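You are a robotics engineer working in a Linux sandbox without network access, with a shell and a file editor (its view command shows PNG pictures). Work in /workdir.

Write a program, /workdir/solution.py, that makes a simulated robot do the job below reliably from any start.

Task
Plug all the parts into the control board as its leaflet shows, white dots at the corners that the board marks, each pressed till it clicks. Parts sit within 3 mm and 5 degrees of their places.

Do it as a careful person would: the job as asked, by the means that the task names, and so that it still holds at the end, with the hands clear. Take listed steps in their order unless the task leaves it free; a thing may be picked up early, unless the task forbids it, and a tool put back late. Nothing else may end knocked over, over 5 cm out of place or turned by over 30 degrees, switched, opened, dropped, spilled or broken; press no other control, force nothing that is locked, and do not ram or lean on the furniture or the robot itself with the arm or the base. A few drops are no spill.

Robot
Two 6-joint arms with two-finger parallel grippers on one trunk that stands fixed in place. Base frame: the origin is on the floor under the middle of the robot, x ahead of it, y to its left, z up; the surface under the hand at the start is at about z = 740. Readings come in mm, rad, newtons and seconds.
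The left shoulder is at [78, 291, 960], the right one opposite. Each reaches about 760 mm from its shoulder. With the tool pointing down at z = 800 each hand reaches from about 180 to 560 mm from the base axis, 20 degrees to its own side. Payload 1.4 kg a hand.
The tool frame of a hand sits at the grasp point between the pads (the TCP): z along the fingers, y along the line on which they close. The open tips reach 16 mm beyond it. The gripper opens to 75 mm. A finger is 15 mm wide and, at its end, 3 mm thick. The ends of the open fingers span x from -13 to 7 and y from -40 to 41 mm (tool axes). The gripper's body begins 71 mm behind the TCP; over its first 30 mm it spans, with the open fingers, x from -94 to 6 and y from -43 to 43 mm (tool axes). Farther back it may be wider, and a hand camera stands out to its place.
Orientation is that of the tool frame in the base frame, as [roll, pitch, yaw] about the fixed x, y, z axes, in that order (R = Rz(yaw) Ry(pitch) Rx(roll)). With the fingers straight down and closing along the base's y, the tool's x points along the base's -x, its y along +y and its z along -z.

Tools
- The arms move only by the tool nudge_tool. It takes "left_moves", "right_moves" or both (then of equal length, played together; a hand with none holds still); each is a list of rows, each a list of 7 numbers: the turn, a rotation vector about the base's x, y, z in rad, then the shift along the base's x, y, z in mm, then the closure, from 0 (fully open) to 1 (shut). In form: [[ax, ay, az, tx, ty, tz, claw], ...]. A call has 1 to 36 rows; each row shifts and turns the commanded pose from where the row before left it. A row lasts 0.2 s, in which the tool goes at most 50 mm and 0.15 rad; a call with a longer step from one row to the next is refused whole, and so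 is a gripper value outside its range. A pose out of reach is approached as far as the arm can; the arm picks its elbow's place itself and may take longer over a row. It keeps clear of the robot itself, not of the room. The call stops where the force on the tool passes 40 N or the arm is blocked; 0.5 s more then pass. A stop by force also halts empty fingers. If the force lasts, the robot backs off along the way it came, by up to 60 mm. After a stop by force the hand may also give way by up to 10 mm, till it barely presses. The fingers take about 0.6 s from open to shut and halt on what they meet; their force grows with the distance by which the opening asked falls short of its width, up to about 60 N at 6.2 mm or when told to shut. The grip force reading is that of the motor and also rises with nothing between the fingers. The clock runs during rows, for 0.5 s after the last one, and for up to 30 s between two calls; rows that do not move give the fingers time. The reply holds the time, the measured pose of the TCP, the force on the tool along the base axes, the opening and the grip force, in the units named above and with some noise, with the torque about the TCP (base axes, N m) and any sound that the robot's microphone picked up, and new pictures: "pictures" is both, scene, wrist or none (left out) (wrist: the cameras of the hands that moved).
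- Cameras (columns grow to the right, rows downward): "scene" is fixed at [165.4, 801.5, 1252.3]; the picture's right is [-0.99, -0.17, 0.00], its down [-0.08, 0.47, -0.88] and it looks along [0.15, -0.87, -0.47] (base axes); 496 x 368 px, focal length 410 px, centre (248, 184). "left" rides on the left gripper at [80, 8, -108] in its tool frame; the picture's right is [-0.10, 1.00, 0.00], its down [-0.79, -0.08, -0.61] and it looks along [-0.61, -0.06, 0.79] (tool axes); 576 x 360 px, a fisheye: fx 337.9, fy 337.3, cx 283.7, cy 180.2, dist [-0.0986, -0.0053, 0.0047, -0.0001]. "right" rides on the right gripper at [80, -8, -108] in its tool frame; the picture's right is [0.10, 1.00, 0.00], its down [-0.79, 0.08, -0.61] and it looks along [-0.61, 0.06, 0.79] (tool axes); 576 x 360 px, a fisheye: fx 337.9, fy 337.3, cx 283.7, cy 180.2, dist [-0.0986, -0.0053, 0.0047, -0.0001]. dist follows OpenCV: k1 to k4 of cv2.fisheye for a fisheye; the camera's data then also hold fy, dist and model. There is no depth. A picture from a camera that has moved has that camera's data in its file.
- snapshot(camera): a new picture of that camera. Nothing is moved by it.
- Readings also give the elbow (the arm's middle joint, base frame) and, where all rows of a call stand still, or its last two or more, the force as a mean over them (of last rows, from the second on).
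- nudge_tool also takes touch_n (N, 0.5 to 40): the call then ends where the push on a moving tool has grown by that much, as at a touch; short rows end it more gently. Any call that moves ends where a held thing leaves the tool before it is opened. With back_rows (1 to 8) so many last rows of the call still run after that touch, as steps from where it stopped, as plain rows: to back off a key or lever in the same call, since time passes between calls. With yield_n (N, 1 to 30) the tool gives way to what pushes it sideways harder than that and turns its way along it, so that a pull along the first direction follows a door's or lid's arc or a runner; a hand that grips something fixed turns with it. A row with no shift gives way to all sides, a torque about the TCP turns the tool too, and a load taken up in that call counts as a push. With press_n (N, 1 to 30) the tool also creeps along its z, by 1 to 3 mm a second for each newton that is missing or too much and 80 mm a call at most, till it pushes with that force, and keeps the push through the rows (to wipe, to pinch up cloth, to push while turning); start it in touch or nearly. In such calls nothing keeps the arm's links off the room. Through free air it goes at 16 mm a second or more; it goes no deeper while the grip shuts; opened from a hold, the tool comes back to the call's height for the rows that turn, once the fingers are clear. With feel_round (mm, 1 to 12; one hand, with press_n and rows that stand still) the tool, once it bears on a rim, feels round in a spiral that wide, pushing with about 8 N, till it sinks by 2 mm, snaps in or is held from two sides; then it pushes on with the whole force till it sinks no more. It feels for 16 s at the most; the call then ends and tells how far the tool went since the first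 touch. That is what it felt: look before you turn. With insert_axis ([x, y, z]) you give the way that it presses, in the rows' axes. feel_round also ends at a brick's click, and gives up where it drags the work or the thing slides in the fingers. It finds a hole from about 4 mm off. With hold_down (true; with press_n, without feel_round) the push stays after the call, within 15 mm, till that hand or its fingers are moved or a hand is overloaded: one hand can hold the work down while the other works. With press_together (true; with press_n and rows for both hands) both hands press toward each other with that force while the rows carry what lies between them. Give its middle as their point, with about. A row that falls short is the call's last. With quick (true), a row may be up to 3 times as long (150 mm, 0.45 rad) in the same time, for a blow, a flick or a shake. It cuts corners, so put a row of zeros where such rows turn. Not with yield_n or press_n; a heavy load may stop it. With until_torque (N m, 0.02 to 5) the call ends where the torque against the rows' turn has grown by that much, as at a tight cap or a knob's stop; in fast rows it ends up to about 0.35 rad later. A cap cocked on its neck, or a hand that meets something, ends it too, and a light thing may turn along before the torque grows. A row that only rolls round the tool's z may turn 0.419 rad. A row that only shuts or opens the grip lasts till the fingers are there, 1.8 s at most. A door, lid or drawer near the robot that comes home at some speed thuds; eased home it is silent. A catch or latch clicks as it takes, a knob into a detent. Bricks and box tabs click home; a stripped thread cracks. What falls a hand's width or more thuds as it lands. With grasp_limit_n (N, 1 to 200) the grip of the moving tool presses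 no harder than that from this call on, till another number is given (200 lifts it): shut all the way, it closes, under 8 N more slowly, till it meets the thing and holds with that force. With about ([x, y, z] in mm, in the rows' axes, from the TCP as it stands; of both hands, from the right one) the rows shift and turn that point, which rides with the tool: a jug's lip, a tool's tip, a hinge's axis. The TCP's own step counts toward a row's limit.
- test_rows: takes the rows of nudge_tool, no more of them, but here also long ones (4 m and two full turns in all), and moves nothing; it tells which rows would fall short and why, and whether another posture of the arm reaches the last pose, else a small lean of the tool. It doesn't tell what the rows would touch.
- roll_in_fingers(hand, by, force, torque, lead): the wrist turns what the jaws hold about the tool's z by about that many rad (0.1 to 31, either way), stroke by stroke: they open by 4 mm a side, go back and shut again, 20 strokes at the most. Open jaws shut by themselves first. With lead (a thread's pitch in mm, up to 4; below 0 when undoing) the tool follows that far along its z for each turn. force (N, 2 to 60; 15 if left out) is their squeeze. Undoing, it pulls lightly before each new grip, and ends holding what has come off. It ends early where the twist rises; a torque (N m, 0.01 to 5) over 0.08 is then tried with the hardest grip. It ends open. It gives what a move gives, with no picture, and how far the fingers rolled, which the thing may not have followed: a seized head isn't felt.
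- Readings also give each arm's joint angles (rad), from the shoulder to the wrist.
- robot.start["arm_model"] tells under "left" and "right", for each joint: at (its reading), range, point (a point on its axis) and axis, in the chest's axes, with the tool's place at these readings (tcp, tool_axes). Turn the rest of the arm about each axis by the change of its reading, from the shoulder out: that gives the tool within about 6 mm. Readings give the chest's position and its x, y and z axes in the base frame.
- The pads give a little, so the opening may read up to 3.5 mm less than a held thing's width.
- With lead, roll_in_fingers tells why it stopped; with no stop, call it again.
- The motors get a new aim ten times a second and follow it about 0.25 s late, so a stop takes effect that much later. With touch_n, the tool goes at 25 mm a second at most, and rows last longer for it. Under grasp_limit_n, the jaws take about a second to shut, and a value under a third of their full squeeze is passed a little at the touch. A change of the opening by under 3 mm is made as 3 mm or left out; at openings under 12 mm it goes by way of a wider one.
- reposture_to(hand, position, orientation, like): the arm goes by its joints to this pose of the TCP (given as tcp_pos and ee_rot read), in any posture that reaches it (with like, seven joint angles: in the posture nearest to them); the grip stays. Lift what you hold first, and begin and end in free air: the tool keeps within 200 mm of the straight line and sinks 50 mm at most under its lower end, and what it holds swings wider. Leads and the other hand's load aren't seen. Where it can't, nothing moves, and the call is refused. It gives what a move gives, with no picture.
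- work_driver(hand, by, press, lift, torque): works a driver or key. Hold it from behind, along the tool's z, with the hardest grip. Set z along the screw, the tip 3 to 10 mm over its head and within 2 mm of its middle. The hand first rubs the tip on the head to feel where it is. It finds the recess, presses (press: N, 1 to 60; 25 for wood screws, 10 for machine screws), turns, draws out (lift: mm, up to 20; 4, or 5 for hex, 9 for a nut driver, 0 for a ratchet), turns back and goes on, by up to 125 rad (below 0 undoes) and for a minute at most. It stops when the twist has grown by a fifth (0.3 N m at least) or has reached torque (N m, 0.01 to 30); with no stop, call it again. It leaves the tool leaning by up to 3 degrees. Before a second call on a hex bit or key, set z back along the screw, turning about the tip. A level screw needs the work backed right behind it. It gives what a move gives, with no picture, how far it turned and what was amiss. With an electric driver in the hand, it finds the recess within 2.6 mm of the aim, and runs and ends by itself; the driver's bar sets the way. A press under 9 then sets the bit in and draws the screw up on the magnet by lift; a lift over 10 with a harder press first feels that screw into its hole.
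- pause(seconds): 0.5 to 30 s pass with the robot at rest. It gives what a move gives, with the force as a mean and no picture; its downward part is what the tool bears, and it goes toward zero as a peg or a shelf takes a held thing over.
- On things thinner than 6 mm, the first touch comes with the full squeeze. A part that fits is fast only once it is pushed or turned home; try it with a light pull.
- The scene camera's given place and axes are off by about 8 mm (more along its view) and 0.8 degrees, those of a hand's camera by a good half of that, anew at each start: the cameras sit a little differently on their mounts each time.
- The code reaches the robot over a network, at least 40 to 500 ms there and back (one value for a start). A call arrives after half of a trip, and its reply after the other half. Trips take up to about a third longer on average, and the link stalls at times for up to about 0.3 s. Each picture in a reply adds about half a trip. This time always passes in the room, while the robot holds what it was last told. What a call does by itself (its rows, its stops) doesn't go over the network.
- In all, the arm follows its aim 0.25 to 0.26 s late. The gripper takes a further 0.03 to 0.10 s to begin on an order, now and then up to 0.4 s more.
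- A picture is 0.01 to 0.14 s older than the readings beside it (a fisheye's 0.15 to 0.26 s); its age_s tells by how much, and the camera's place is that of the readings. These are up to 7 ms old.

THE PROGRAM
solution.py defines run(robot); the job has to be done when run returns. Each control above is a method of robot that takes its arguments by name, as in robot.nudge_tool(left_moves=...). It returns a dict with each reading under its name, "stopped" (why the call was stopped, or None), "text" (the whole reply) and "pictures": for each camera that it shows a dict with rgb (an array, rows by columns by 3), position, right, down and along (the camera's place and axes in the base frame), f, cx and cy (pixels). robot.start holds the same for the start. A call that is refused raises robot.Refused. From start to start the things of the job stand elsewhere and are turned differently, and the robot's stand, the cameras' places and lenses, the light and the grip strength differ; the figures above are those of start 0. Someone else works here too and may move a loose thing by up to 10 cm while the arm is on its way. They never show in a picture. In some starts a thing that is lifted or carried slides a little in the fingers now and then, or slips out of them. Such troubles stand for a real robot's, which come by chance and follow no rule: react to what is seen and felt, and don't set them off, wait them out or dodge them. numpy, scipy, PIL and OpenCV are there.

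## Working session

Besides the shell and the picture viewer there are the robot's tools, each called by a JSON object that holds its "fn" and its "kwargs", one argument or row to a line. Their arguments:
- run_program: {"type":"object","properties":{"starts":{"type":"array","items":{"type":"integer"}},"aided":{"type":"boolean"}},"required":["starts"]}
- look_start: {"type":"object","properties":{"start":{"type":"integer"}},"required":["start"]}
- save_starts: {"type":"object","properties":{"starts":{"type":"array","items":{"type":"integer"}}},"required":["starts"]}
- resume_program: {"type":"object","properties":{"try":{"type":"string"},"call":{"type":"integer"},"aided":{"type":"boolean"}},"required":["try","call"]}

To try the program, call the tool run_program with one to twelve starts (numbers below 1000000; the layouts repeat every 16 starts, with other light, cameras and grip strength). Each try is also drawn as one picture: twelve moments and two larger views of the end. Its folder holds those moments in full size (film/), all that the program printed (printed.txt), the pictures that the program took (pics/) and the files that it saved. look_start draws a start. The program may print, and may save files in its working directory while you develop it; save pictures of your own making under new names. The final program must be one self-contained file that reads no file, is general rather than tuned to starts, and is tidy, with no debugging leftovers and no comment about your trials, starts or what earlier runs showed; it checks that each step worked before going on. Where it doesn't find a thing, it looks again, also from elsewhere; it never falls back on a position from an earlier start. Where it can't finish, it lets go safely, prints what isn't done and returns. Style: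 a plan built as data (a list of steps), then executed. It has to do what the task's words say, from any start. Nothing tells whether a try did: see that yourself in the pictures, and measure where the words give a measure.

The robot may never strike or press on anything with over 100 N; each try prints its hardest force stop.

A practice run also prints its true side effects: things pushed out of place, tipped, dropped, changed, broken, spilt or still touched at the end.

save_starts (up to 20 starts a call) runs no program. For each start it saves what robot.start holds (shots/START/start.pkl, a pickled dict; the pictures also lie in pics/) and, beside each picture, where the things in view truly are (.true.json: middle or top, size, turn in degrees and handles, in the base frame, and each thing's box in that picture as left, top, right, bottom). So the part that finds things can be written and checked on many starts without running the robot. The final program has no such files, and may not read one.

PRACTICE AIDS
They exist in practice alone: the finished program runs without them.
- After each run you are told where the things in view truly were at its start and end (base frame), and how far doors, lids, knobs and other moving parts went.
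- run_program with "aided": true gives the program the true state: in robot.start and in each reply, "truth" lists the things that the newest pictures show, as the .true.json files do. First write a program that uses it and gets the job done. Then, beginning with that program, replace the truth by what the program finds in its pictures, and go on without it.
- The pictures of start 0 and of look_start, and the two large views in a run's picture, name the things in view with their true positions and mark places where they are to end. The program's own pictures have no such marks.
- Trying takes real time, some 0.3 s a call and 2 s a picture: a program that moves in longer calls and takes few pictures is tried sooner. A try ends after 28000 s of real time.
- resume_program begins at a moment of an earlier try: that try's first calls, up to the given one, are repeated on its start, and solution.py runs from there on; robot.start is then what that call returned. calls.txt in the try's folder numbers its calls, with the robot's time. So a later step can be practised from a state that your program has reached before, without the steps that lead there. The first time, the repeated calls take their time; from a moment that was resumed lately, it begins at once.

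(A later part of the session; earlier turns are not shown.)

```bash
cd /workdir; cat src/h_plan.py; cat t5.py; cat survey_solution.py; cat truth.py data.py dev.py cache.py
```

```text
# ---------------------------------------------------------------- what the hand must keep clear of

CLUTTER = Shape([("void", (-183, 102), (327, 560), (TABLE, 24)), cylinder("void", -120, 385, 52, 0, 42),
                 cylinder("void", -20, 390, 28, 0, 68), cylinder("void", -20, 490, 48, 0, 120),
                 cylinder("void", -125, 485, 28, 0, 78), ("void", (-160, 95), (-560, -338), (TABLE, 35)),
                 ("void", (150, 330), (-560, -318), (TABLE, 60)), ("void", (175, 330), (335, 560), (TABLE, 50))])
TRUNK = Shape([("void", (-200, 164), (-470, 470), (0, 856)), cylinder("void", 60, 300, 110, 0, 1000),
               cylinder("void", 60, -300, 110, 0, 1000)])


def leaflet(loose):
    """Steps that enclose the leaning leaflet wherever it stands; it is behind every loose part."""
    solids = []
    for y in range(-260, 330, 30):
        foot = max([175] + [x + 28 for x, beside, _ in loose if abs(beside - y - 15) < 65])
        solids += [("void", (foot + z / 2, 400), (y, y + 30), (0, z + 20)) for z in range(0, 260, 20)]
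    return Shape(solids)


def hand_points():
    """Rows of x, y, z in the tool frame, the shares of the shut and open gap to add to y, and 1 if far from the tips."""
    rows = []
    for z in (*np.arange(FINGER_TIP, -14, -3.5), *np.arange(-18, -60, -6)):
        edge, pad, back = (np.interp(-z, -FINGER_SECTIONS[:, 0], column) for column in FINGER_SECTIONS.T[1:])
        for x, sign in itertools.product(np.linspace(FINGER_FRONT, edge, 4 if z == FINGER_TIP else 2), (0.5, -0.5)):
            rows += [(x, 2 * sign * back, z, 0, sign, z < -37), (x, sign, z, sign, 0, z < -37)]
    body = [(x, y, z) for x in (-94, 7) for y in range(-44, 45, 11) for z in (-62, -85)]
    camera = [(x, y, z) for x, z in ((76, -107), (90, -96), (105, -112), (50, -115), (20, -120)) for y in (-18, 0, 18)]
    wrist = [(86 * np.cos(angle) - 44, 86 * np.sin(angle), -155) for angle in np.arange(-150, 151, 30) * DEG + np.pi]
    return np.array(rows + [(*point, 0, 0, 1) for point in body + camera + wrist], np.float32)


HAND = hand_points()
FAR = HAND[:, 5] > 0


def hand_at(tools, shut, opened):
    """The hand's points for a stack of tool poses and gaps, as x, y and z arrays."""
    tools = np.asarray(tools, np.float32)
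    spread = np.float32(np.multiply.outer(shut, HAND[:, 3]) + np.multiply.outer(opened, HAND[:, 4]))
    return np.moveaxis(tools[:, :3, :3] @ HAND[:, :3].T + tools[:, :3, 3:] + tools[:, :3, 1:2] * spread[..., None, :], 1, 0)


def height_risk(tight, wide):
    """The cost of the hand's points being so high over the tight and the wide height maps."""
    terms = ((tight[:, ~FAR], (0.4, 2.5), 1.0, np.inf), (wide[:, ~FAR], (-3, 1.5), 1.0, 1.0),
             (tight[:, FAR], (2, 10), 1.5, np.inf), (wide[:, FAR], (-5, 6), 1.0, 1.0))
    return sum(np.interp(heights.min(1), span, (cost, 0), left=beyond) for heights, span, cost, beyond in terms)


class Terrain:
    """Height maps in tenths of a mm, grown sideways by a tight and a wide margin, for the tips and for the rest."""

    MARGINS, LOW, SIZE = (1.5, 4, 5, 12), np.array([-520, -620]), (940, 1240)

    def __init__(self, bodies):
        self.maps = np.full((len(self.MARGINS), *self.SIZE), TABLE * 10, np.int16)
        solids = [points for shape, frame in bodies for points in carry(frame, shape.lattice)]
        for points in sorted(solids, key=lambda points: points[:, 2].max()):
            outline = cv2.convexHull(np.int32((points[:, :2] - self.LOW)[:, ::-1] * 16).copy())
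            for heights, margin in zip(self.maps, self.MARGINS):
                cv2.fillConvexPoly(heights, outline, int(points[:, 2].max() * 10), shift=4)
                cv2.polylines(heights, [outline], True, int(points[:, 2].max() * 10), int(2 * margin) - 1, shift=4)

    def height(self, level, x, y):
        row, column = (np.clip(k - (low - 0.5), 0, size - 1).astype(np.int32)
                       for k, low, size in zip((x, y), np.float32(self.LOW), self.SIZE))
        return self.maps.ravel()[(level * self.SIZE[0] + row) * self.SIZE[1] + column] * np.float32(0.1)

    def risk(self, tools, shut, opened):
        x, y, z = hand_at(tools, shut, opened)
        return height_risk(z - self.height(2 * FAR, x, y), z - self.height(2 * FAR + 1, x, y))

    def headroom(self, tools, gap, load):
        """For each pose, the least height over the widest map of the hand and of the points that it holds."""
        x, y, z = np.concatenate([hand_at(tools, gap, gap),
                                  np.moveaxis(tools[:, :3, :3] @ load.T + tools[:, :3, 3:], 1, 0)], -1)
        return (z - self.height(3, x, y)).min(1)

    def free_spots(self, radius, count):
        """Level places on the mat with so much room round them, spread out and chiefly near the robot."""
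        busy = np.uint8(np.abs(self.maps[0]) > 5)
        room = cv2.distanceTransform(1 - busy, cv2.DIST_L2, 3)[::5, ::5]
        places = np.argwhere(room > radius) * 5 + self.LOW
        merit = np.minimum(room[room > radius], radius + 25) - 0.05 * np.abs(places - (-120, 0)) @ (2, 1)
        merit[(np.abs(places - (-10, 0)) > (145, 275)).any(1)] = -np.inf
        spots = []
        while len(spots) < count and len(merit) and merit.max() > -np.inf:
            spots.append(places[merit.argmax()])
            merit[np.linalg.norm(places - spots[-1], axis=1) < 45] = -np.inf
        return spots


# ---------------------------------------------------------------- ways to hold a part

Grasps = namedtuple("Grasps", "tool width opening cost lever")
FINGER_SLOPE = np.array([-29.1, 22.7]) / np.hypot(29.1, 22.7)


def grasps_across(kind, axis):
    """For each direction of the fingers, all sound grasps that close along one axis of the part."""
    across = np.delete(np.eye(3), axis, 0)
    cells = np.stack(np.meshgrid(*[np.arange(low + 0.5, high) for low, high in
                                   zip(across @ kind.low, across @ kind.high)]), -1).reshape(-1, 2) @ across
    inside = np.delete((cells[:, None] >= kind.shape.low) & (cells[:, None] <= kind.shape.high), axis, 2).all(2)
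    cells, inside = cells[inside.any(1)], inside[inside.any(1)]
    faces = [np.where(inside, ends[:, axis], -99).max(1).astype(np.float32)
             for ends in (kind.shape.high, -kind.shape.low)]
    offsets = np.stack(np.meshgrid(np.arange(-9, 13.6, 1.5), np.arange(-15, 9.1, 1.5)), -1).reshape(-1, 2)
    for sign, angle in itertools.product((1, -1), np.arange(0, 360, 5) * DEG):
        closing, along = sign * np.eye(3)[axis], np.array([np.cos(angle), np.sin(angle)]) @ across
        axes = np.stack([np.cross(closing, along), closing, along], 1)
        origins = kind.middle + (offsets - (0, 4)) @ axes[:, ::2].T
        x, z = (np.float32(cells @ axes[:, k] - (origins @ axes[:, k])[:, None]) for k in (0, 2))
        outside = np.maximum(np.maximum(x - FINGER_FRONT, z - FINGER_TIP),
                             (x + 5.3) * np.float32(FINGER_SLOPE[0]) + (z - FINGER_TIP) * np.float32(FINGER_SLOPE[1]))
        ends = [np.where(outside < 1.2, face, -99).max(1) for face in faces]
        contact = (outside < -0.3) & (faces[0] > ends[0][:, None] - 1.1) & (faces[1] > ends[1][:, None] - 1.1)
        area = contact.sum(1)
        sound = area > 24
        if not sound.any():
            continue
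        centres = contact[sound] @ cells / area[sound, None]
        tools = np.tile(pose(axes), (sound.sum(), 1, 1))
        tools[:, :3, 3] = origins[sound]
        tools[:, axis, 3] = centres[:, axis] = (ends[0] - ends[1])[sound] / 2
        opening = 2 * np.maximum(kind.high[axis] - tools[:, axis, 3], tools[:, axis, 3] - kind.low[axis]) + 9
        cost = 45 / area[sound] + 0.04 * np.linalg.norm(centres - kind.middle, axis=1) + 0.6 * (axis == 2)
        yield Grasps(tools, (ends[0] + ends[1])[sound], opening, cost, np.linalg.norm(centres[:, :2], axis=1))


@functools.cache
def grasps_for(kind):
    """Of each direction, the grasps that are best while the tips stay over one or two floors of the part."""
    floors = [(rest[2, :3], (kind.corners @ rest[2, :3]).min() + step) for rest in RESTS.values() for step in (0, RIM + 0.5)]
    chosen = []
    for axis in range(3):
        for grasps in grasps_across(kind, axis):
            tips = grasps.tool[:, :3, :3] @ np.array([(FINGER_FRONT, 0, FINGER_TIP), (-5.3, 0, FINGER_TIP)]).T
            tips += grasps.tool[:, :3, 3:]
            risks = [np.interp((up @ tips).min(1) - level, (0.4, 2.5), (1, 0), left=np.inf) for up, level in floors
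                     if up @ grasps.tool[0, :3, 2] < -0.5]
            totals = [grasps.cost + a + b for a, b in itertools.combinations_with_replacement(risks, 2)]
            best = sorted({total.argmin() for total in totals if total.min() < np.inf})
            chosen.append([column[best] for column in grasps])
    return Grasps(*map(np.concatenate, zip(*chosen)))


# ---------------------------------------------------------------- planning the way of one part

Transfer = namedtuple("Transfer", "hand grasp target final cost")
HOVER = 35.0
REGRASP = 3.0


def joint_cost(hand, tools):
    joints = hand.calibration.true_joints(tools) - hand.calibration.state[Calibration.OFFSET]
    room = np.nan_to_num(np.minimum(joints - JOINT_LOW, JOINT_HIGH - joints).min(-1), nan=-1)
    return (np.interp(room, (0.05, 0.2), (1, 0), left=np.inf)
            + np.interp(np.nan_to_num(joints[..., 2]), (0.45, 0.9), (1.5, 0)))


class Route:
    """Finds the cheapest chain of grasps and stops on the mat that takes a part to its socket."""

    def __init__(self, kind, hands, terrain):
        self.kind, self.hands, self.terrain, self.grasps = kind, hands, terrain, grasps_for(kind)

    def reach(self, frames):
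        """Rough costs of holding a part at poses with a common up side: a row each, by hand and grasp."""
        grasps, costs = self.grasps, np.full((len(frames), len(self.hands), len(self.grasps.cost)), np.inf, np.float32)
        tools = frames[0] @ grasps.tool
        steep = np.flatnonzero((tools[:, 2, 2] < -0.5) & (np.abs(tools[:, 2, 1]) < 0.65))
        if len(frames) > 1:
            heights = hand_at(tools[steep], grasps.width[steep], grasps.opening[steep])[2]
            risks = height_risk(heights, heights)
            steep, risks = steep[risks < np.inf], risks[risks < np.inf]
        for k, hand in enumerate(self.hands):
            costs[:, k, steep] = joint_cost(hand, frames[:, None] @ grasps.tool[steep]) + (risks if len(frames) > 1 else 0)
        return costs.reshape(len(frames), -1)

    def holds(self, frame, opening):
        """Exact costs of holding a part at one pose, by hand and grasp."""
        costs = self.reach(frame[None]).reshape(len(self.hands), -1)
        usable = np.flatnonzero(costs.min(0) < np.inf)
        tools = frame @ self.grasps.tool[usable]
        costs[:, usable] += self.terrain.risk(tools, self.grasps.width[usable], opening[usable])
        for row, hand in zip(costs, self.hands):
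            row[usable] += 0.3 * joint_cost(hand, shift(z=HOVER) @ tools)
        return costs.ravel()

    def stops(self, faces):
        """Poses in which the part can be put down on the mat, what each costs, and their rough costs of holding."""
        kind, poses, costs, table = self.kind, [], [], []
        spots = self.terrain.free_spots(np.linalg.norm(kind.high - kind.low) / 2 + 3, 12)
        for face in faces if spots else ():
            frames = np.array([kind.resting(spin("z", yaw) @ RESTS[face], *spot, 0)
                               for spot in spots for yaw in range(0, 360, 15)])
            base = carry(frames[0], kind.points)
            base = base[base[:, 2] < 1.2]
            stance = min(cv2.minAreaRect(np.float32(base[:, :2]))[1]) + 2.6
            poses += list(frames)
            costs += [REGRASP + 3 * np.clip(kind.centre(frames[0])[2] / stance - 1, 0, 2)] * len(frames)
            table.append(self.reach(frames))
        return poses, np.float32(costs), np.concatenate(table) if table else np.zeros((0, 0), np.float32)

    def first_transfer(self, frame, goals, penalty):
        """The first transfer of the best chain from the frame to one of the goals, or None."""
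        grasps, count = self.grasps, len(self.grasps.cost)
        own = np.float32(np.tile(grasps.cost, len(self.hands)))
        start = self.holds(frame, grasps.opening) + penalty
        pressing = 0.12 * grasps.lever + 1.2 * (1 + grasps.tool[:, 2, 2]) + grasps.cost
        endings = np.array([self.holds(goal, grasps.width + 4) for goal in goals]) + np.tile(pressing, len(self.hands))
        finish = np.float32(endings.min(0) + own)
        best = (start + finish).argmin()
        total, target = start[best] + finish[best], None
        for faces in (("upright", "back"), ("upright", "back", "front", "left", "right")):
            if total > (finish.min() + start.min() + REGRASP + 0.5 if len(faces) == 2 else 1e3):
                total, best, target = min((total, best, target), self.with_stops(start, finish, own, faces),
                                          key=lambda option: option[0])
        if total == np.inf:
            return None
        return Transfer(self.hands[best // count], Grasps(*(column[best % count] for column in grasps)),
                        goals[endings[:, best].argmin()] if target is None else target, target is None, total)

    def with_stops(self, start, finish, own, faces):
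        """Cost, first grasp and first stop of the best chain with up to three stops."""
        poses, costs, table = self.stops(faces)
        used = np.flatnonzero(table.min(0, initial=np.inf) < np.inf)
        table, exact = table[:, used], set()
        while len(used):
            chains, holding = [], finish[used]
            for _ in range(3):
                onward = table + holding
                regrasps = onward.argmin(1)
                placing = table + (onward.min(1) + costs)[:, None]
                chains.append((regrasps, placing.argmin(0), placing.min(0) + own[used]))
                holding = chains[-1][2]
            totals = start[used] + [chain[2] for chain in chains]
            depth, first = np.unravel_index(totals.argmin(), totals.shape)
            if totals.min() == np.inf:
                break
            stops, grasp = [], first
            for regrasps, places, _ in chains[depth::-1]:
                stops.append(places[grasp])
                grasp = regrasps[stops[-1]]
            if exact.issuperset(stops):
                return totals.min(), used[first], poses[stops[0]]
            for stop in {near for stop in stops for near in range(stop // 6 * 6, stop // 6 * 6 + 6)} - exact:
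                table[stop] = self.holds(poses[stop], self.grasps.opening)[used]
                exact.add(stop)
        return np.inf, 0, None
from data import *
from types import SimpleNamespace as NS
from multiprocessing import Pool
ORDER=[('processor','CPU'),('driver','DRV A'),('driver','DRV B'),('regulator','5 V'),('receiver','RX'),('relay','K1'),('relay','K2'),('grey terminal','SENSORS'),('orange terminal','POWER'),('green terminal','MOTOR A'),('green terminal','MOTOR B'),('red fuse','50 A'),('orange fuse','40 A'),('green fuse','30 A'),('knob',None)]
def goal(s): return shift(SOCKETS[s].x,SOCKETS[s].y,BOARD_TOP) if s else shift(*SHAFT,BOARD_TOP+9)
def one(n):
    place=np.r_[truth.BOARDS[n],748.]; hands=[NS(side=s,calibration=Calibration(s,place)) for s in('left','right')]
    TP=true_parts(n); F=pickle.load(open(f'cache/found{n}.pkl','rb')) if n<15 else [(k,T) for k,T,_ in TP]
    parts=[[k,T] for k,T in F]; done=set(); out=[]; t0=time.time(); N=0
    for kn,s in ORDER:
        i=[i for i,p in enumerate(parts) if p[0]==kn and i not in done][0]; K=KINDS[kn]; done.add(i)
        loose=[KINDS[k].centre(T) for k,T in parts]
        ter=Terrain([BENCH,(CLUTTER,np.eye(4)),(leaflet(loose),np.eye(4)),(TRUNK,shift(*-place))]+[(KINDS[k].shape,T) for j,(k,T) in enumerate(parts) if j!=i])
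        R=Route(K,hands,ter); goals=[goal(s)@spin('z',a) for a in K.turns]; d=''
        for step in range(5):
            tr=R.first_transfer(parts[i][1],goals,0)
            if tr is None: d+='FAIL%s/%s'%(np.isfinite(R.holds(parts[i][1],R.grasps.opening)).sum(),sum(np.isfinite(R.holds(g,R.grasps.width+4)).sum() for g in goals)); break
            N+=1; pit=lambda T:-np.arcsin((T@tr.grasp.tool)[2,0])/DEG
            d+=(f'{tr.cost:.0f}:' if step==0 else ',')+f"{tr.hand.side[0]}{'xyz'[np.abs(tr.grasp.tool[:3,1]).argmax()]}{pit(parts[i][1]):.0f}>{pit(tr.target):.0f}"; parts[i][1]=tr.target
            if tr.final: break
        parts[i][1]=goals[0]; out.append(kn[:3]+kn.split()[-1][0]*(' ' in kn)+' '+d)
    print(n,N,f'{time.time()-t0:.0f}s',' | '.join(out),flush=True)
if __name__=='__main__':
    t=time.time(); print([len(grasps_for(k).cost) for k in KINDS.values()],time.time()-t,len(HAND))
    Pool(2).map(one,list(map(int,sys.argv[1:])) or range(16),1)
import sys; sys.path.insert(0,'/workdir')
from built import *
import pickle,time
cv2.setNumThreads(1)
BOARD=(Shape([s for s in bench_solids() if s[0]=='mat' or (s[3][1]>5 and abs(np.mean(s[2]))<120 and s[1][0]>-80 and s[1][1]<80)]),np.eye(4))
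def att(yaw,pitch): return spin('z',yaw)@spin('y',180-pitch)
def shot(h):
    d=draw(h.lens,h.mount,finger_bodies(np.eye(4),h.gap),(0,0,576,360),.5)
    m=cv2.resize(cv2.dilate((d.face>0).astype(np.uint8),np.ones((3,3))),(576,360))
    vig=np.hypot(*(np.indices((360,576))-np.array([180,284])[:,None,None]))<315
    return Shot(h.lens,h.picture(),(m==0)&vig)
def run(robot):
    log=[]; H=[Hand(robot,s) for s in('left','right')]; mounts={}
    def go(h,q,**k):
        h.follow(np.linspace(h.joints,q,4)[1:],rest=3,**k)
        if h.reply['stopped']: print('stopped',h.reply['stopped'])
    def rec(h,kind,**k): log.append(dict(kind=kind,side=h.side,r=h.reply,heading=h.heading,mount=h.mount,**k))
    park=lambda h:joints_for(h.side,shift(300,400*SIDE[h.side],1030)@att(25*SIDE[h.side],70))
    for h in sorted(H,key=lambda h:-abs(h.reading[1,3])):
        go(h,park(h),pictures='wrist'); v=[(h.picture(),h.gap)]; rec(h,'f'); h.open_to(38,8,pictures='wrist'); v.append((h.picture(),h.gap)); rec(h,'f')
        h.mount,e=fit_mount(h.side,h.lens,v); print(h.side,(twist_between(nominal_mount(h.side),h.mount)/np.repeat([DEG,1],3)).round(1),round(e,2)); h.closure=0.
    place=np.array([480,0,748.])
    for h in H:
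        s=SIDE[h.side]; h.calibration=c=Calibration(h.side,place)
        go(h,joints_for(h.side,shift(400,120*s,990)@att(-20*s,8)),pictures='wrist')
        cam,info,a=search_camera(shot(h),h.tool()@h.mount,[BENCH],160); c.learn(h.joints,h.heading,h.mount,cam,info); rec(h,'v',cam=cam,a=a); A=[a]
        for k,(x,y) in enumerate([(0,40),(130,90),(110,290),(-10,230),(-130,310),(-140,100)]):
            best=None
            for yaw in range(-90,91,10):
                for pitch in range(-10,41,5):
                    R=att(yaw,pitch)@h.mount; ray=R[:3,:3]@[0,-np.sin(.27),np.cos(.27)]
                    T=pose(R[:3,:3],np.array([x,y*s,0])-ray*290)@inverse(h.mount); q=c.true_joints(T)-c.state[:6]
                    if np.isnan(q).any() or min((q-JOINT_LOW).min(),(JOINT_HIGH-q).min())<.1 or T[2,3]<105 or (T[0,3]>60 and pitch<10) or carry(c.ends(c.state)[0],[0,0,0])[0]+250>(T@h.mount)[0,3]+60: continue
                    cost=abs(pitch)+.25*abs(yaw-s*[-40,0,0,-70,-60,-90][k])
                    if best is None or cost<best[0]: best=(cost,q)
            if best is None: print('none',k); continue
            go(h,best[1],pictures='wrist')
            if k==0: cam,info,a=search_camera(shot(h),h.tool()@h.mount,[BENCH],40)
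            else: cam,info,a=locate_camera(shot(h),h.tool()@h.mount,[BENCH],(1,4),(.25,.25,.5,.5,.5,1,1))
            if a>.5: c.learn(h.joints,h.heading,h.mount,cam,info)
            rec(h,'v',cam=h.tool()@h.mount,a=a); A.append(a)
        place=inverse(c.ends(c.state)[0])[:3,3]; print(np.round(A,2),place.round())
        go(h,park(h))
    pickle.dump(log,open('log.pkl','wb'))
import json,glob,numpy as np
BOARDS={0:(415,30),1:(465,80),2:(415,-20),3:(515,-120),4:(465,80),5:(415,-70),6:(515,-20),7:(515,30),8:(465,80),9:(465,-70),10:(565,-70),11:(515,30),12:(415,30),13:(415,-120),14:(465,-120),15:(415,80)}
KIND={'processor module':'processor','regulator module':'regulator','receiver module':'receiver','motor driver':'driver','plug-in relay':'relay','green blade fuse':'green fuse','orange blade fuse':'orange fuse','red blade fuse':'red fuse','two-way terminal block':'green terminal','three-way terminal block':'orange terminal','four-way terminal block':'grey terminal','speed knob':'knob'}
def things(n):
    out={}
    for f in glob.glob(f'/workdir/shots/{n}/pics/*.true.json'):
        for x in json.load(open(f))['things']:
            if x['name'] in KIND: out[(KIND[x['name']],tuple(x['centre']))]=x
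    return [(k[0],v) for k,v in sorted(out.items())]
if __name__=='__main__':
    for n in range(16):
        b=BOARDS[n]; T=things(n)
        print(n,b,len(T),' | '.join(f"{k[:3]+k.split()[-1][:1] if ' ' in k else k[:4]} {x['centre'][0]-b[0]:.0f},{x['centre'][1]-b[1]:.0f} y{x['yaw']:.0f} t{x['tilt']}" for k,x in T))
from dev import *
import truth
cv2.setNumThreads(1)
SH={k:Shape(v) for k,v in PART_SOLIDS.items()}
KINDS={k:Kind(k) for k in PART_SOLIDS}
def cached(n): return pickle.load(open(f'/workdir/cache/{n}.pkl','rb'))
def true_pose(kind,x,n):
    s=SH[kind]; R=spin('z',x['yaw']+90)@spin('y',-90 if x['tilt']>60 else 0); mid=(s.low.min(0)+s.high.max(0))/2
    b=truth.BOARDS[n]; c=np.array(x['centre'])-[b[0],b[1],748]
    T=shift(*c)@R@shift(*-mid)
    if x['tilt'] in(0,90):
        lo=carry(T,s.lattice)[...,2].min()
        if abs(lo)<1.5: T=shift(z=-lo)@T
    return T
def true_parts(n): return [(k,true_pose(k,x,n),x['tilt']) for k,x in truth.things(n)]
def getviews(n):
    C=cached(n); lens={s:Lens([v for v in C if v['side']==s][0]['p']) for s in('left','right')}
    return [View(Shot(lens[v['side']],v['p']['rgb'],np.unpackbits(v['clear']).reshape(360,576)),v['cam'],[BENCH]) for v in C if v['a']>.6]
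import glob,pickle,sys,time,warnings
import mont
def load(skip=()):
    src=''.join(open(f).read() for f in sorted(glob.glob('/workdir/src/*.py')) if f.split('/')[-1][0] not in skip)
    open('/workdir/built.py','w').write(src)
load()
from built import *
np.set_printoptions(precision=2,suppress=True,linewidth=170)
def views(run):
    return [e for e in pickle.load(open(f'/workdir/runs/{run}/log.pkl','rb')) if e['r']['pictures']]
def campose(p):
    u,_,v=np.linalg.svd(np.array([p['right'],p['down'],p['along']]).T); return pose(u@v,p['position'])
def toolpose(r,side): return pose(Rotation.from_euler('xyz',r[side+'_ee_rot']).as_matrix(),r[side+'_tcp_pos'])
def overlay(lens,rgb,camera,bodies,window=(0,0,576,360),k=2):
    d=draw(lens,camera,bodies,window,2); im=cv2.resize(rgb[window[1]:window[3],window[0]:window[2]],None,fx=2,fy=2,interpolation=cv2.INTER_CUBIC)[...,::-1].copy()
    f=d.face; e=(f!=np.roll(f,1,0))|(f!=np.roll(f,1,1)); e&=(np.indices(f.shape).sum(0)%2==0); im[e]=(255,0,255)
    return im
from dev import *
from multiprocessing import Pool
cv2.setNumThreads(1)
vig=np.hypot(*(np.indices((360,576))-np.array([180,284])[:,None,None]))<315
def clearmask(lens,mount,gap):
    d=draw(lens,mount,finger_bodies(np.eye(4),gap),(0,0,576,360),.5)
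    return (cv2.resize(cv2.dilate((d.face>0).astype(np.uint8),np.ones((3,3))),(576,360))==0)&vig
def one(run):
    L=views(run); out=[]; n=int(run.split('start')[1])
    for side in('left','right'):
        F=[e for e in L if e['kind']=='f' and e['side']==side]; p=F[0]['r']['pictures'][side]; lens=Lens(p)
        m,e=fit_mount(side,lens,[(f['r']['pictures'][side]['rgb'],f['r'][side+'_finger_gap']) for f in F]); clear=clearmask(lens,m,75)
        for e in L:
            if e['kind']=='v' and e['side']==side:
                p=e['r']['pictures'][side]; s=Shot(lens,p['rgb'],clear)
                cam,info,a=locate_camera(s,e['cam'],[BENCH],(2,8),(.25,.25,.5,.5,.5,1,1,1))
                if a<.55: cam,info,a=search_camera(s,e['cam'],[BENCH],60)
                out.append(dict(side=side,p=p,cam=cam,a=a,clear=np.packbits(clear),mount=m,info=info,joints=joints_for(side,toolpose(e['r'],side)),heading=e['heading']))
    pickle.dump(out,open(f'cache/{n}.pkl','wb')); print(n,np.round([o['a'] for o in out],2),flush=True)
if __name__=='__main__':
    import os; os.makedirs('cache',exist_ok=True)
    Pool(2).map(one,[r[5:] for r in sorted(glob.glob('runs/00[78]_start*'))],1)
```

View /workdir/start0/pics/000_scene.png

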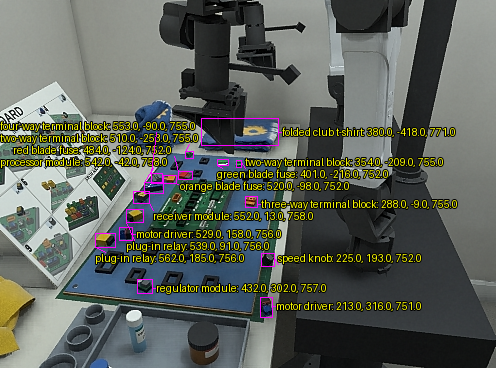

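```bash
cd /workdir; export OMP_NUM_THREADS=1 OPENBLAS_NUM_THREADS=1; python3 truth.py; cat mont.py; ls runs; time python3 t5.py
```

```text
0 (415, 30) 15 driv -202,286 y-63 t97 | driv 114,128 y105 t90 | gref -14,-246 y18 t90 | gret -61,-239 y10 t90 | gret 95,-283 y164 t90 | gret 138,-120 y-54 t90 | knob -190,163 y-56 t29 | oraf 105,-128 y-84 t90 | orat -127,-39 y-9 t90 | proc 127,-72 y-153 t0 | rece 137,-17 y73 t0 | redf 69,-154 y82 t90 | regu 17,272 y69 t0 | rela 124,61 y-37 t90 | rela 147,155 y86 t90
1 (465, 80) 15 driv -121,-17 y-57 t90 | driv 48,285 y13 t90 | gref -161,-254 y-46 t90 | gret -121,-207 y78 t90 | gret 144,-294 y-38 t90 | gret 106,-56 y-69 t90 | knob 73,223 y-39 t0 | oraf -171,-3 y-26 t90 | orat 86,-276 y-52 t90 | proc -140,68 y-148 t0 | rece 184,264 y173 t90 | redf -109,-122 y51 t90 | regu -53,166 y29 t0 | rela -63,225 y-70 t90 | rela 125,23 y101 t90
2 (415, -20) 15 driv 125,278 y52 t90 | driv 139,146 y-60 t90 | gref 111,-57 y-122 t90 | gret -74,-217 y124 t90 | gret 81,-246 y154 t90 | gret 25,-199 y2 t90 | knob -154,28 y149 t0 | oraf -176,-153 y-79 t90 | orat -20,-230 y46 t90 | proc 182,274 y-103 t86 | rece -125,120 y-33 t0 | redf -176,-67 y-176 t90 | regu -55,239 y-177 t0 | rela -189,292 y173 t90 | rela 115,44 y55 t90
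3 (515, -120) 15 driv -192,231 y-80 t115 | driv 78,-143 y142 t90 | gref 143,15 y109 t90 | gret -156,-134 y1 t90 | gret 92,-180 y97 t90 | gret 131,-146 y-83 t90 | knob 13,147 y119 t0 | oraf -128,-204 y-136 t90 | orat -171,-282 y-68 t90 | proc 116,66 y-20 t0 | rece 142,112 y-45 t0 | redf -35,-219 y52 t90 | regu -123,83 y165 t0 | rela -162,5 y-25 t90 | rela 149,214 y-159 t90
4 (465, 80) 15 driv -196,87 y-41 t90 | driv -142,264 y5 t90 | gref -66,-284 y-63 t90 | gret 111,150 y-107 t90 | gret 121,56 y-36 t90 | gret 133,-89 y-78 t90 | knob 55,203 y63 t0 | oraf 103,-286 y-90 t90 | orat -144,46 y16 t90 | proc 23,282 y-149 t0 | rece -174,223 y-116 t0 | redf 0,-213 y132 t90 | regu -124,116 y40 t0 | rela -46,306 y167 t112 | rela -33,199 y115 t90
5 (415, -70) 15 driv -118,73 y-99 t90 | driv -52,216 y-22 t90 | gref -177,-46 y13 t90 | gret -8,-211 y-57 t90 | gret 132,-186 y-16 t90 | gret 91,-242 y-48 t90 | knob 24,293 y-22 t0 | oraf 36,-138 y-106 t90 | orat -61,-244 y-74 t90 | proc 99,153 y104 t0 | rece -165,257 y109 t0 | redf -148,139 y-78 t90 | regu 3,156 y-126 t0 | rela -149,-7 y140 t90 | rela 134,296 y89 t90
6 (515, -20) 15 driv -188,140 y-172 t96 | driv -109,205 y-158 t90 | gref 55,-290 y-147 t90 | gret -14,-238 y-122 t90 | gret 141,74 y72 t90 | gret -129,-225 y158 t90 | knob 67,134 y-75 t0 | oraf -195,-243 y172 t88 | orat 176,-246 y142 t111 | proc -119,0 y96 t0 | rece -168,13 y124 t0 | redf 129,-22 y50 t90 | regu -191,276 y-66 t35 | rela -166,208 y-145 t90 | rela -152,80 y175 t90
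7 (515, 30) 15 driv -129,44 y-41 t90 | driv 140,204 y-103 t90 | gref 134,31 y-115 t90 | gret -147,-289 y-44 t90 | gret 113,-295 y-146 t90 | gret -157,-138 y-78 t90 | knob -56,251 y-173 t0 | oraf -116,-84 y63 t90 | orat -39,-208 y19 t90 | proc -135,256 y-47 t0 | rece 144,145 y39 t0 | redf -131,115 y94 t90 | regu 148,317 y174 t0 | rela -61,209 y6 t90 | rela 18,146 y-170 t90
8 (465, 80) 15 driv -138,-5 y165 t90 | driv -122,234 y165 t90 | gref -155,-233 y-14 t90 | gret 108,-290 y33 t90 | gret 134,-206 y-85 t90 | gret -172,-112 y-112 t90 | knob -167,254 y-25 t0 | oraf -118,-97 y-177 t90 | orat 10,142 y-154 t90 | proc 112,159 y165 t0 | rece -160,59 y-42 t0 | redf -175,-56 y41 t90 | regu 146,-108 y-122 t0 | rela -40,-136 y-102 t90 | rela 20,193 y-32 t90
9 (465, -70) 15 driv -192,245 y112 t100 | driv 3,170 y107 t90 | gref -178,-55 y117 t90 | gret -115,90 y-20 t90 | gret -57,-183 y149 t90 | gret 145,-273 y95 t90 | knob -145,281 y26 t0 | oraf -117,-52 y153 t90 | orat 8,-167 y-113 t90 | proc -157,121 y122 t0 | rece 133,-64 y-168 t0 | redf -190,35 y-179 t90 | regu -128,210 y41 t0 | rela -176,-100 y-174 t90 | rela 45,283 y128 t90
10 (565, -70) 15 driv -142,116 y10 t90 | driv 114,119 y-114 t90 | gref -190,116 y-171 t90 | gret -156,-126 y52 t90 | gret 138,-270 y110 t90 | gret 54,-210 y116 t90 | knob -178,-75 y155 t0 | oraf -129,-51 y-148 t90 | orat -167,-258 y93 t90 | proc -188,209 y119 t21 | rece 126,3 y57 t0 | redf -56,-152 y77 t90 | regu 129,74 y104 t0 | rela -129,-4 y-51 t90 | rela -120,201 y-176 t90
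11 (515, 30) 15 driv -103,311 y-178 t90 | driv 139,238 y-97 t90 | gref 108,-149 y-39 t90 | gret -146,-126 y-18 t90 | gret -130,106 y-34 t90 | gret -133,-214 y-89 t90 | knob -190,240 y-177 t28 | oraf -70,-173 y-90 t90 | orat 173,-276 y68 t112 | proc 78,280 y165 t0 | rece 112,69 y-87 t0 | redf -170,-228 y88 t90 | regu -201,29 y-47 t82 | rela -138,-54 y66 t90 | rela 3,273 y-63 t90
12 (415, 30) 15 driv -116,-28 y-85 t90 | driv -14,209 y8 t90 | gref -153,-93 y87 t90 | gret 105,-117 y13 t90 | gret 118,-252 y28 t90 | gret 144,-163 y-19 t90 | knob -175,183 y-166 t0 | oraf -110,-139 y-92 t90 | orat 155,-287 y-66 t90 | proc 128,280 y-115 t0 | rece -55,160 y-106 t0 | redf 70,-242 y68 t90 | regu -134,254 y120 t0 | rela -190,42 y-175 t90 | rela 122,83 y-49 t90
13 (415, -120) 15 driv -157,-37 y85 t90 | driv -137,242 y-41 t90 | gref 83,-262 y-70 t90 | gret -174,-186 y87 t90 | gret -50,-222 y-5 t90 | gret -141,20 y122 t90 | knob 35,282 y-84 t0 | oraf -189,52 y-93 t103 | orat -134,-145 y41 t90 | proc 138,267 y-123 t0 | rece 90,267 y-173 t0 | redf -147,124 y-164 t90 | regu 110,-20 y124 t0 | rela 92,150 y127 t90 | rela 132,138 y151 t90
14 (465, -120) 15 driv -177,24 y-108 t90 | driv -51,215 y14 t90 | gref -74,-143 y73 t90 | gret -175,-179 y-69 t90 | gret 154,-279 y-168 t90 | gret -62,-229 y102 t90 | knob 18,143 y173 t0 | oraf 36,-288 y-16 t90 | orat -147,-68 y161 t90 | proc 110,19 y-91 t0 | rece -125,25 y-28 t0 | redf -137,85 y-13 t90 | regu -123,312 y171 t82 | rela -151,247 y-166 t90 | rela 47,210 y-106 t90
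15 (415, 80) 15 driv -120,-2 y-179 t90 | driv 130,24 y-61 t90 | gref -189,-37 y-127 t94 | gret -47,-202 y-148 t90 | gret 14,-294 y32 t90 | gret 142,-278 y36 t90 | knob -130,-91 y75 t0 | oraf 94,-163 y62 t90 | orat -141,-210 y-9 t90 | proc 167,250 y-18 t18 | rece 107,156 y135 t0 | redf -131,126 y-26 t90 | regu -12,279 y-99 t0 | rela -173,137 y-112 t90 | rela 18,194 y-15 t90
import sys, cv2, numpy as np
def mont(files, cols, scale, out, labels=None):
    ims=[cv2.imread(f) if isinstance(f,str) else f for f in files]
    ims=[cv2.resize(i,None,fx=scale,fy=scale,interpolation=cv2.INTER_CUBIC) for i in ims]
    h=max(i.shape[0] for i in ims); w=max(i.shape[1] for i in ims)
    rows=(len(ims)+cols-1)//cols
    M=np.zeros((rows*h,cols*w,3),np.uint8)
    for k,i in enumerate(ims):
        r,c=divmod(k,cols); M[r*h:r*h+i.shape[0],c*w:c*w+i.shape[1]]=i
        if labels: cv2.putText(M,str(labels[k]),(c*w+3,r*h+14),0,0.5,(0,255,255),1)
    cv2.imwrite(out,M)
if __name__=='__main__':
    mont(sys.argv[4:],int(sys.argv[2]),float(sys.argv[3]),sys.argv[1])
002_start5
003_start0
004_start0
005_start0
005_start1
006_start1
007_start2
007_start3
007_start5
008_start0
008_start1
008_start10
008_start11
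008_start12
008_start13
008_start14
008_start4
008_start6
008_start7
008_start8
008_start9
009_start0
[1404, 1396, 1596, 1581, 1594, 1594, 1606, 1592, 1202, 1202, 1202, 1668] 10.369450569152832 198
1 30 12s pro 2:ly2>-0 | dri 6:ly50>-40,ly-0>-0 | dri 9:ly-5>-5,ly50>-40,ly5>5 | reg 3:lx11>10 | rec 8:lx39>35,lx-40>50 | rel 5:ly5>5,ly-35>55 | rel 6:ly32>30,ly-35>55 | gret 11:ry36>35,ly50>-40,ly20>20 | orat 10:ry10>10,ly50>-40,ly15>15 | gret 10:ry-5>-5,ly50>-40,lx-5>-5 | gret 11:rz31>30,ly-35>55,lx-5>-5 | redf 5:ry-30>60 | oraf 5:ly-27>60 | gref 8:ry3>5,ly-35>55 | kno 1:ly7>5
0 30 16s pro 3:rx20>20 | dri 8:lx-12>-15,lx50>-40 | dri 9:ly21>20,ry50>-40,ry5>5 | reg 3:lx10>10 | rec 4:ly30>30,rx-0>-0 | rel 5:ly-16>-15,ly-35>55 | rel 6:ly31>30,ly-35>55 | gret 7:ry50>-40,ry5>5 | orat 9:ry50>-40,lx5>5 | gret 10:ry7>5,ly50>-40,ly-0>-0 | gret 10:ry-1>5,ly50>-40,ly-0>-0 | redf 7:ry4>5,ly-30>60 | oraf 12:ly49>-40,lx0>0 | gref 8:ry-3>-5,ry-35>55 | kno 1:ly-7>-35
3 29 8s pro 7:rx40>40,rx0>0 | dri 9:ry20>20,ry50>-40,ry10>10 | dri 9:ry21>-5,ry50>-40,ry10>10 | reg 3:rx6>5 | rec 5:lx47>45,rx0>0 | rel 9:lz45>45,ry-35>55 | rel 5:ry49>-40,ry15>15 | gret 7:ry46>-45,rx-10>-10 | orat 6:ry51>-40,rx-20>-20 | gret 8:ry-38>50,ry30>30 | gret 11:ry41>40,ly50>-40,rx-25>-25 | redf 7:ry-2>-5,ry-35>55 | oraf 7:ry1>-0,ly-40>50 | gref FAIL0/138 | kno 1:ry42>40
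4 30 6s pro 2:ly0>-0 | dri 9:ly-5>-5,ly50>-40,ly-0>-0 | dri 10:ly11>10,ly50>-40,ly5>5 | reg 3:lx11>10 | rec 1:rx46>45 | rel 6:ly2>0,ly-35>55 | rel 6:ly-8>-25,ly-35>55 | gret 11:ry36>35,ly50>-40,ly20>20 | orat 10:ry51>-40,lx-20>-20 | gret 11:ly-12>-10,ly50>-40,lx-5>-5 | gret 9:ly51>-40,lx-5>-5 | redf 7:ry4>5,ry-35>55 | oraf 8:ry15>15,ly-35>55 | gref 9:ry24>25,ly-35>55 | kno 1:lx-2>0
2 33 22s pro 11:ly36>30,ry50>-40,ry-0>-0 | dri 9:ly27>30,ry50>-40,ry-0>-0 | dri 9:ly19>20,ry50>-40,ry-0>-0 | reg 3:ly20>20 | rec 1:rx0>-0 | rel 6:ly22>20,ly-35>55 | rel 8:lz-7>-35,ly-35>55 | gret 8:ry-38>50,ry-0>-0 | orat 10:ry6>5,ly50>-40,ly15>15 | gret 10:ry4>5,ly50>-40,ly5>5 | gret 10:ry-7>-5,ly50>-40,ly15>15 | redf 11:ly50>-40,lx0>0 | oraf 8:ry-7>-10,ry-35>55 | gref 8:ry15>15,ry-30>60 | kno 1:rx1>-0
5 28 12s pro 5:rx-35>-35 | dri 9:ry2>-0,ry50>-40,ry-0>-0 | dri 9:ly2>5,ry50>-40,ry-0>-0 | reg 3:rx21>20 | rec 2:rx15>15 | rel 6:ly22>20,ly-35>55 | rel 5:ry5>5,ry-35>55 | gret 10:ry4>5,ry50>-40,ry-0>-0 | orat 7:ry50>-40,ry-0>-0 | gret 7:ry49>-40,ry15>15 | gret 7:ry-40>50,rx5>5 | redf 8:ry-4>-5,ry-35>55 | oraf 9:rz4>5,ry-35>55 | gref 4:ry-33>55 | kno 1:ly-23>-25
6 20 10s pro 3:rx-15>-15 | dri 10:ly10>5,ly-35>55,ry25>25 | dri 9:ly-2>-0,ly-35>55,ry20>20 | reg 3:rx25>30 | rec 1:rx-15>-15 | rel 5:ly48>-40,ly15>15 | rel 3:ly-31>60 | gret 10:ry-4>0,ry-40>50,rx-35>-35 | orat FAIL0/56 | gret 7:ry47>-45,lx-20>-20 | gret FAIL0/51 | redf FAIL0/158 | oraf 4:ry-29>60 | gref 6:ry-29>60 | kno 1:ly46>45
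7 26 7s pro 3:ly17>15 | dri 9:ly47>-40,ly15>15 | dri 6:ly49>-40,ly25>25 | reg 9:lx33>30,ry20>20 | rec 3:lx41>40 | rel 6:ly2>-0,ly-40>50 | rel 5:ly1>0,ly-40>50 | gret 8:ly56>-35,rx-35>-35 | orat 10:ry-7>-5,ry-40>50,ly30>30 | gret 7:ry44>-45,lx-20>-20 | gret 8:ry55>-35,ly30>30 | redf 6:ly-4>-5,ly-40>50 | oraf 7:ry-5>-5,ry-40>50 | gref FAIL0/182 | kno 1:ly22>20
8 30 13s pro 3:ly-1>-0 | dri 10:ly-4>-5,ly-35>55,ly-0>-0 | dri 10:ly-2>-5,ly50>-40,ly5>5 | reg 4:rx50>50 | rec 1:rx15>15 | rel 6:lz18>20,ly-35>55 | rel 6:lz2>-0,ly-35>55 | gret 10:ry1>5,ly50>-40,ly20>20 | orat 9:ly50>-40,ly15>15 | gret 10:ry39>40,ly50>-40,lx-5>-5 | gret 11:ry45>45,ly50>-40,lx-5>-5 | redf 4:ry-29>60 | oraf 12:ly51>-40,lx-15>-15 | gref 8:ry-3>-0,ry-35>55 | kno 1:lx1>0
9 26 11s pro 2:rx-1>-0 | dri 10:ly-4>-5,ry50>-40,ry5>5 | dri FAIL1/84 | reg 3:ry20>20 | rec 1:rx36>35 | rel 3:ry-35>55 | rel 6:ly3>0,ly-30>60 | gret 10:ry27>30,ry-35>55,rx0>0 | orat 8:ry51>-40,rx-20>-20 | gret 10:ry50>-40,ry30>30 | gret 11:ry-5>-5,ry50>-40,ry20>20 | redf 7:ry-0>0,ry-35>55 | oraf 8:ry-5>-5,ry-35>55 | gref 8:ly-4>-5,ly-35>55 | kno 1:ry38>40
11 25 9s pro 6:ly-29>-30,rx10>10 | dri 9:ly40>45,ly50>-40,ly20>20 | dri 8:lz36>40,lx-40>50 | reg 6:rx-22>60 | rec 2:ly41>40 | rel 5:ly0>0,ly-40>50 | rel 5:ly2>-0,ly-40>50 | gret 9:ly56>-35,rx-35>-35 | orat FAIL1/54 | gret 7:ry51>-40,lx-25>-25 | gret 7:ry47>-40,lx-25>-25 | redf 3:ry-29>60 | oraf 7:ry4>5,ly-40>50 | gref 11:ry44>-45,lx-15>-15 | kno 1:ly6>-20
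10 24 13s pro 3:rx-10>0 | dri 8:ly44>-45,rx-30>-30 | dri 9:ry46>-45,rx-10>-10 | reg FAIL0/46 | rec FAIL0/91 | rel 5:ry5>5,ly-40>50 | rel 5:ly7>5,ly-40>50 | gret 11:ry42>40,ry-35>55,ry30>30 | orat 10:ry6>5,ry50>-40,ry35>35 | gret FAIL0/20 | gret 11:ry-3>-5,ry50>-40,ry40>40 | redf 7:ry-1>0,ry-35>55 | oraf 4:ry-36>55 | gref 9:ly-0>-0,ly-40>50 | kno 1:rx0>-0
12 30 21s pro 3:lx-0>0 | dri 10:ly1>-0,ly50>-40,ly-0>-0 | dri 9:ly-3>-5,ry50>-40,ry5>5 | reg 5:lx-0>0 | rec 2:lx15>15 | rel 6:rz-9>-35,ry-30>60 | rel 6:ly16>15,ry-35>55 | gret 7:ry51>-40,rx5>5 | orat 10:ry29>30,ly50>-40,ly15>15 | gret 10:ry4>5,ly50>-40,ly-0>-0 | gret 7:ry49>-40,lx-5>-5 | redf 7:ry4>5,ry-35>55 | oraf 9:ly0>-0,ly-30>60 | gref 8:ly-3>-5,ly-35>55 | kno 1:lx2>0
13 30 26s pro 5:ly30>30 | dri 9:ly-1>-5,ry50>-40,ry-0>-0 | dri 10:ry-4>-5,ry50>-40,ry-0>-0 | reg 3:rx6>5 | rec 2:rx51>50 | rel 6:ly21>20,ly-35>55 | rel 6:ry31>30,ry-35>55 | gret 10:ly-3>-5,ry50>-40,ry-0>-0 | orat 11:rz-10>-10,ry50>-40,ry-0>-0 | gret 10:ry7>5,ry50>-40,rx5>5 | gret 7:ry-39>50,ry-0>-0 | redf 5:ry-28>60 | oraf 8:ly-6>-20,ly-30>60 | gref 8:ry-1>-0,ly-35>55 | kno 1:rx44>45
14 32 16s pro 3:rx-29>-30 | dri 10:ry35>35,ry50>-40,ry5>5 | dri 9:ry-6>-10,ry50>-40,ry-5>-5 | reg 10:ly-4>5,ry50>-40,ry-5>-5 | rec 1:rx-0>0 | rel 5:ry-37>55 | rel 5:ly1>-0,ly-35>55 | gret 10:ry5>5,ly50>-40,rx0>0 | orat 10:ry4>5,ly50>-40,rx-5>-5 | gret 10:ry-19>-20,ry50>-40,ry20>20 | gret 9:ry52>-40,ry15>15 | redf 7:ry-2>-0,ry-35>55 | oraf 8:ry-1>-5,ry-35>55 | gref 9:ry44>45,ry-35>55 | kno 1:ry38>35
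15 33 17s pro 4:lx30>30 | dri 9:ly-0>-0,ly50>-40,ly-0>-0 | dri 9:ly25>25,ly50>-40,ly-0>-0 | reg 2:ly-0>-0 | rec 4:ly15>15,rx-0>-0 | rel 5:ly-5>-5,ly-35>55 | rel 6:ly0>0,ly-35>55 | gret 10:ry15>15,ly50>-40,ry15>15 | orat 10:ry5>5,ly50>-40,lx5>5 | gret 11:ry0>0,ly50>-40,ly-0>-0 | gret 10:ry5>5,ly50>-40,ly-0>-0 | redf 7:ly-5>-5,ly-35>55 | oraf 8:ry10>10,ly-30>60 | gref 9:ly-5>-5,ly-35>55 | kno 1:lx-0>-0
real	2m5.291s
user	3m46.266s
sys	0m2.116s
```

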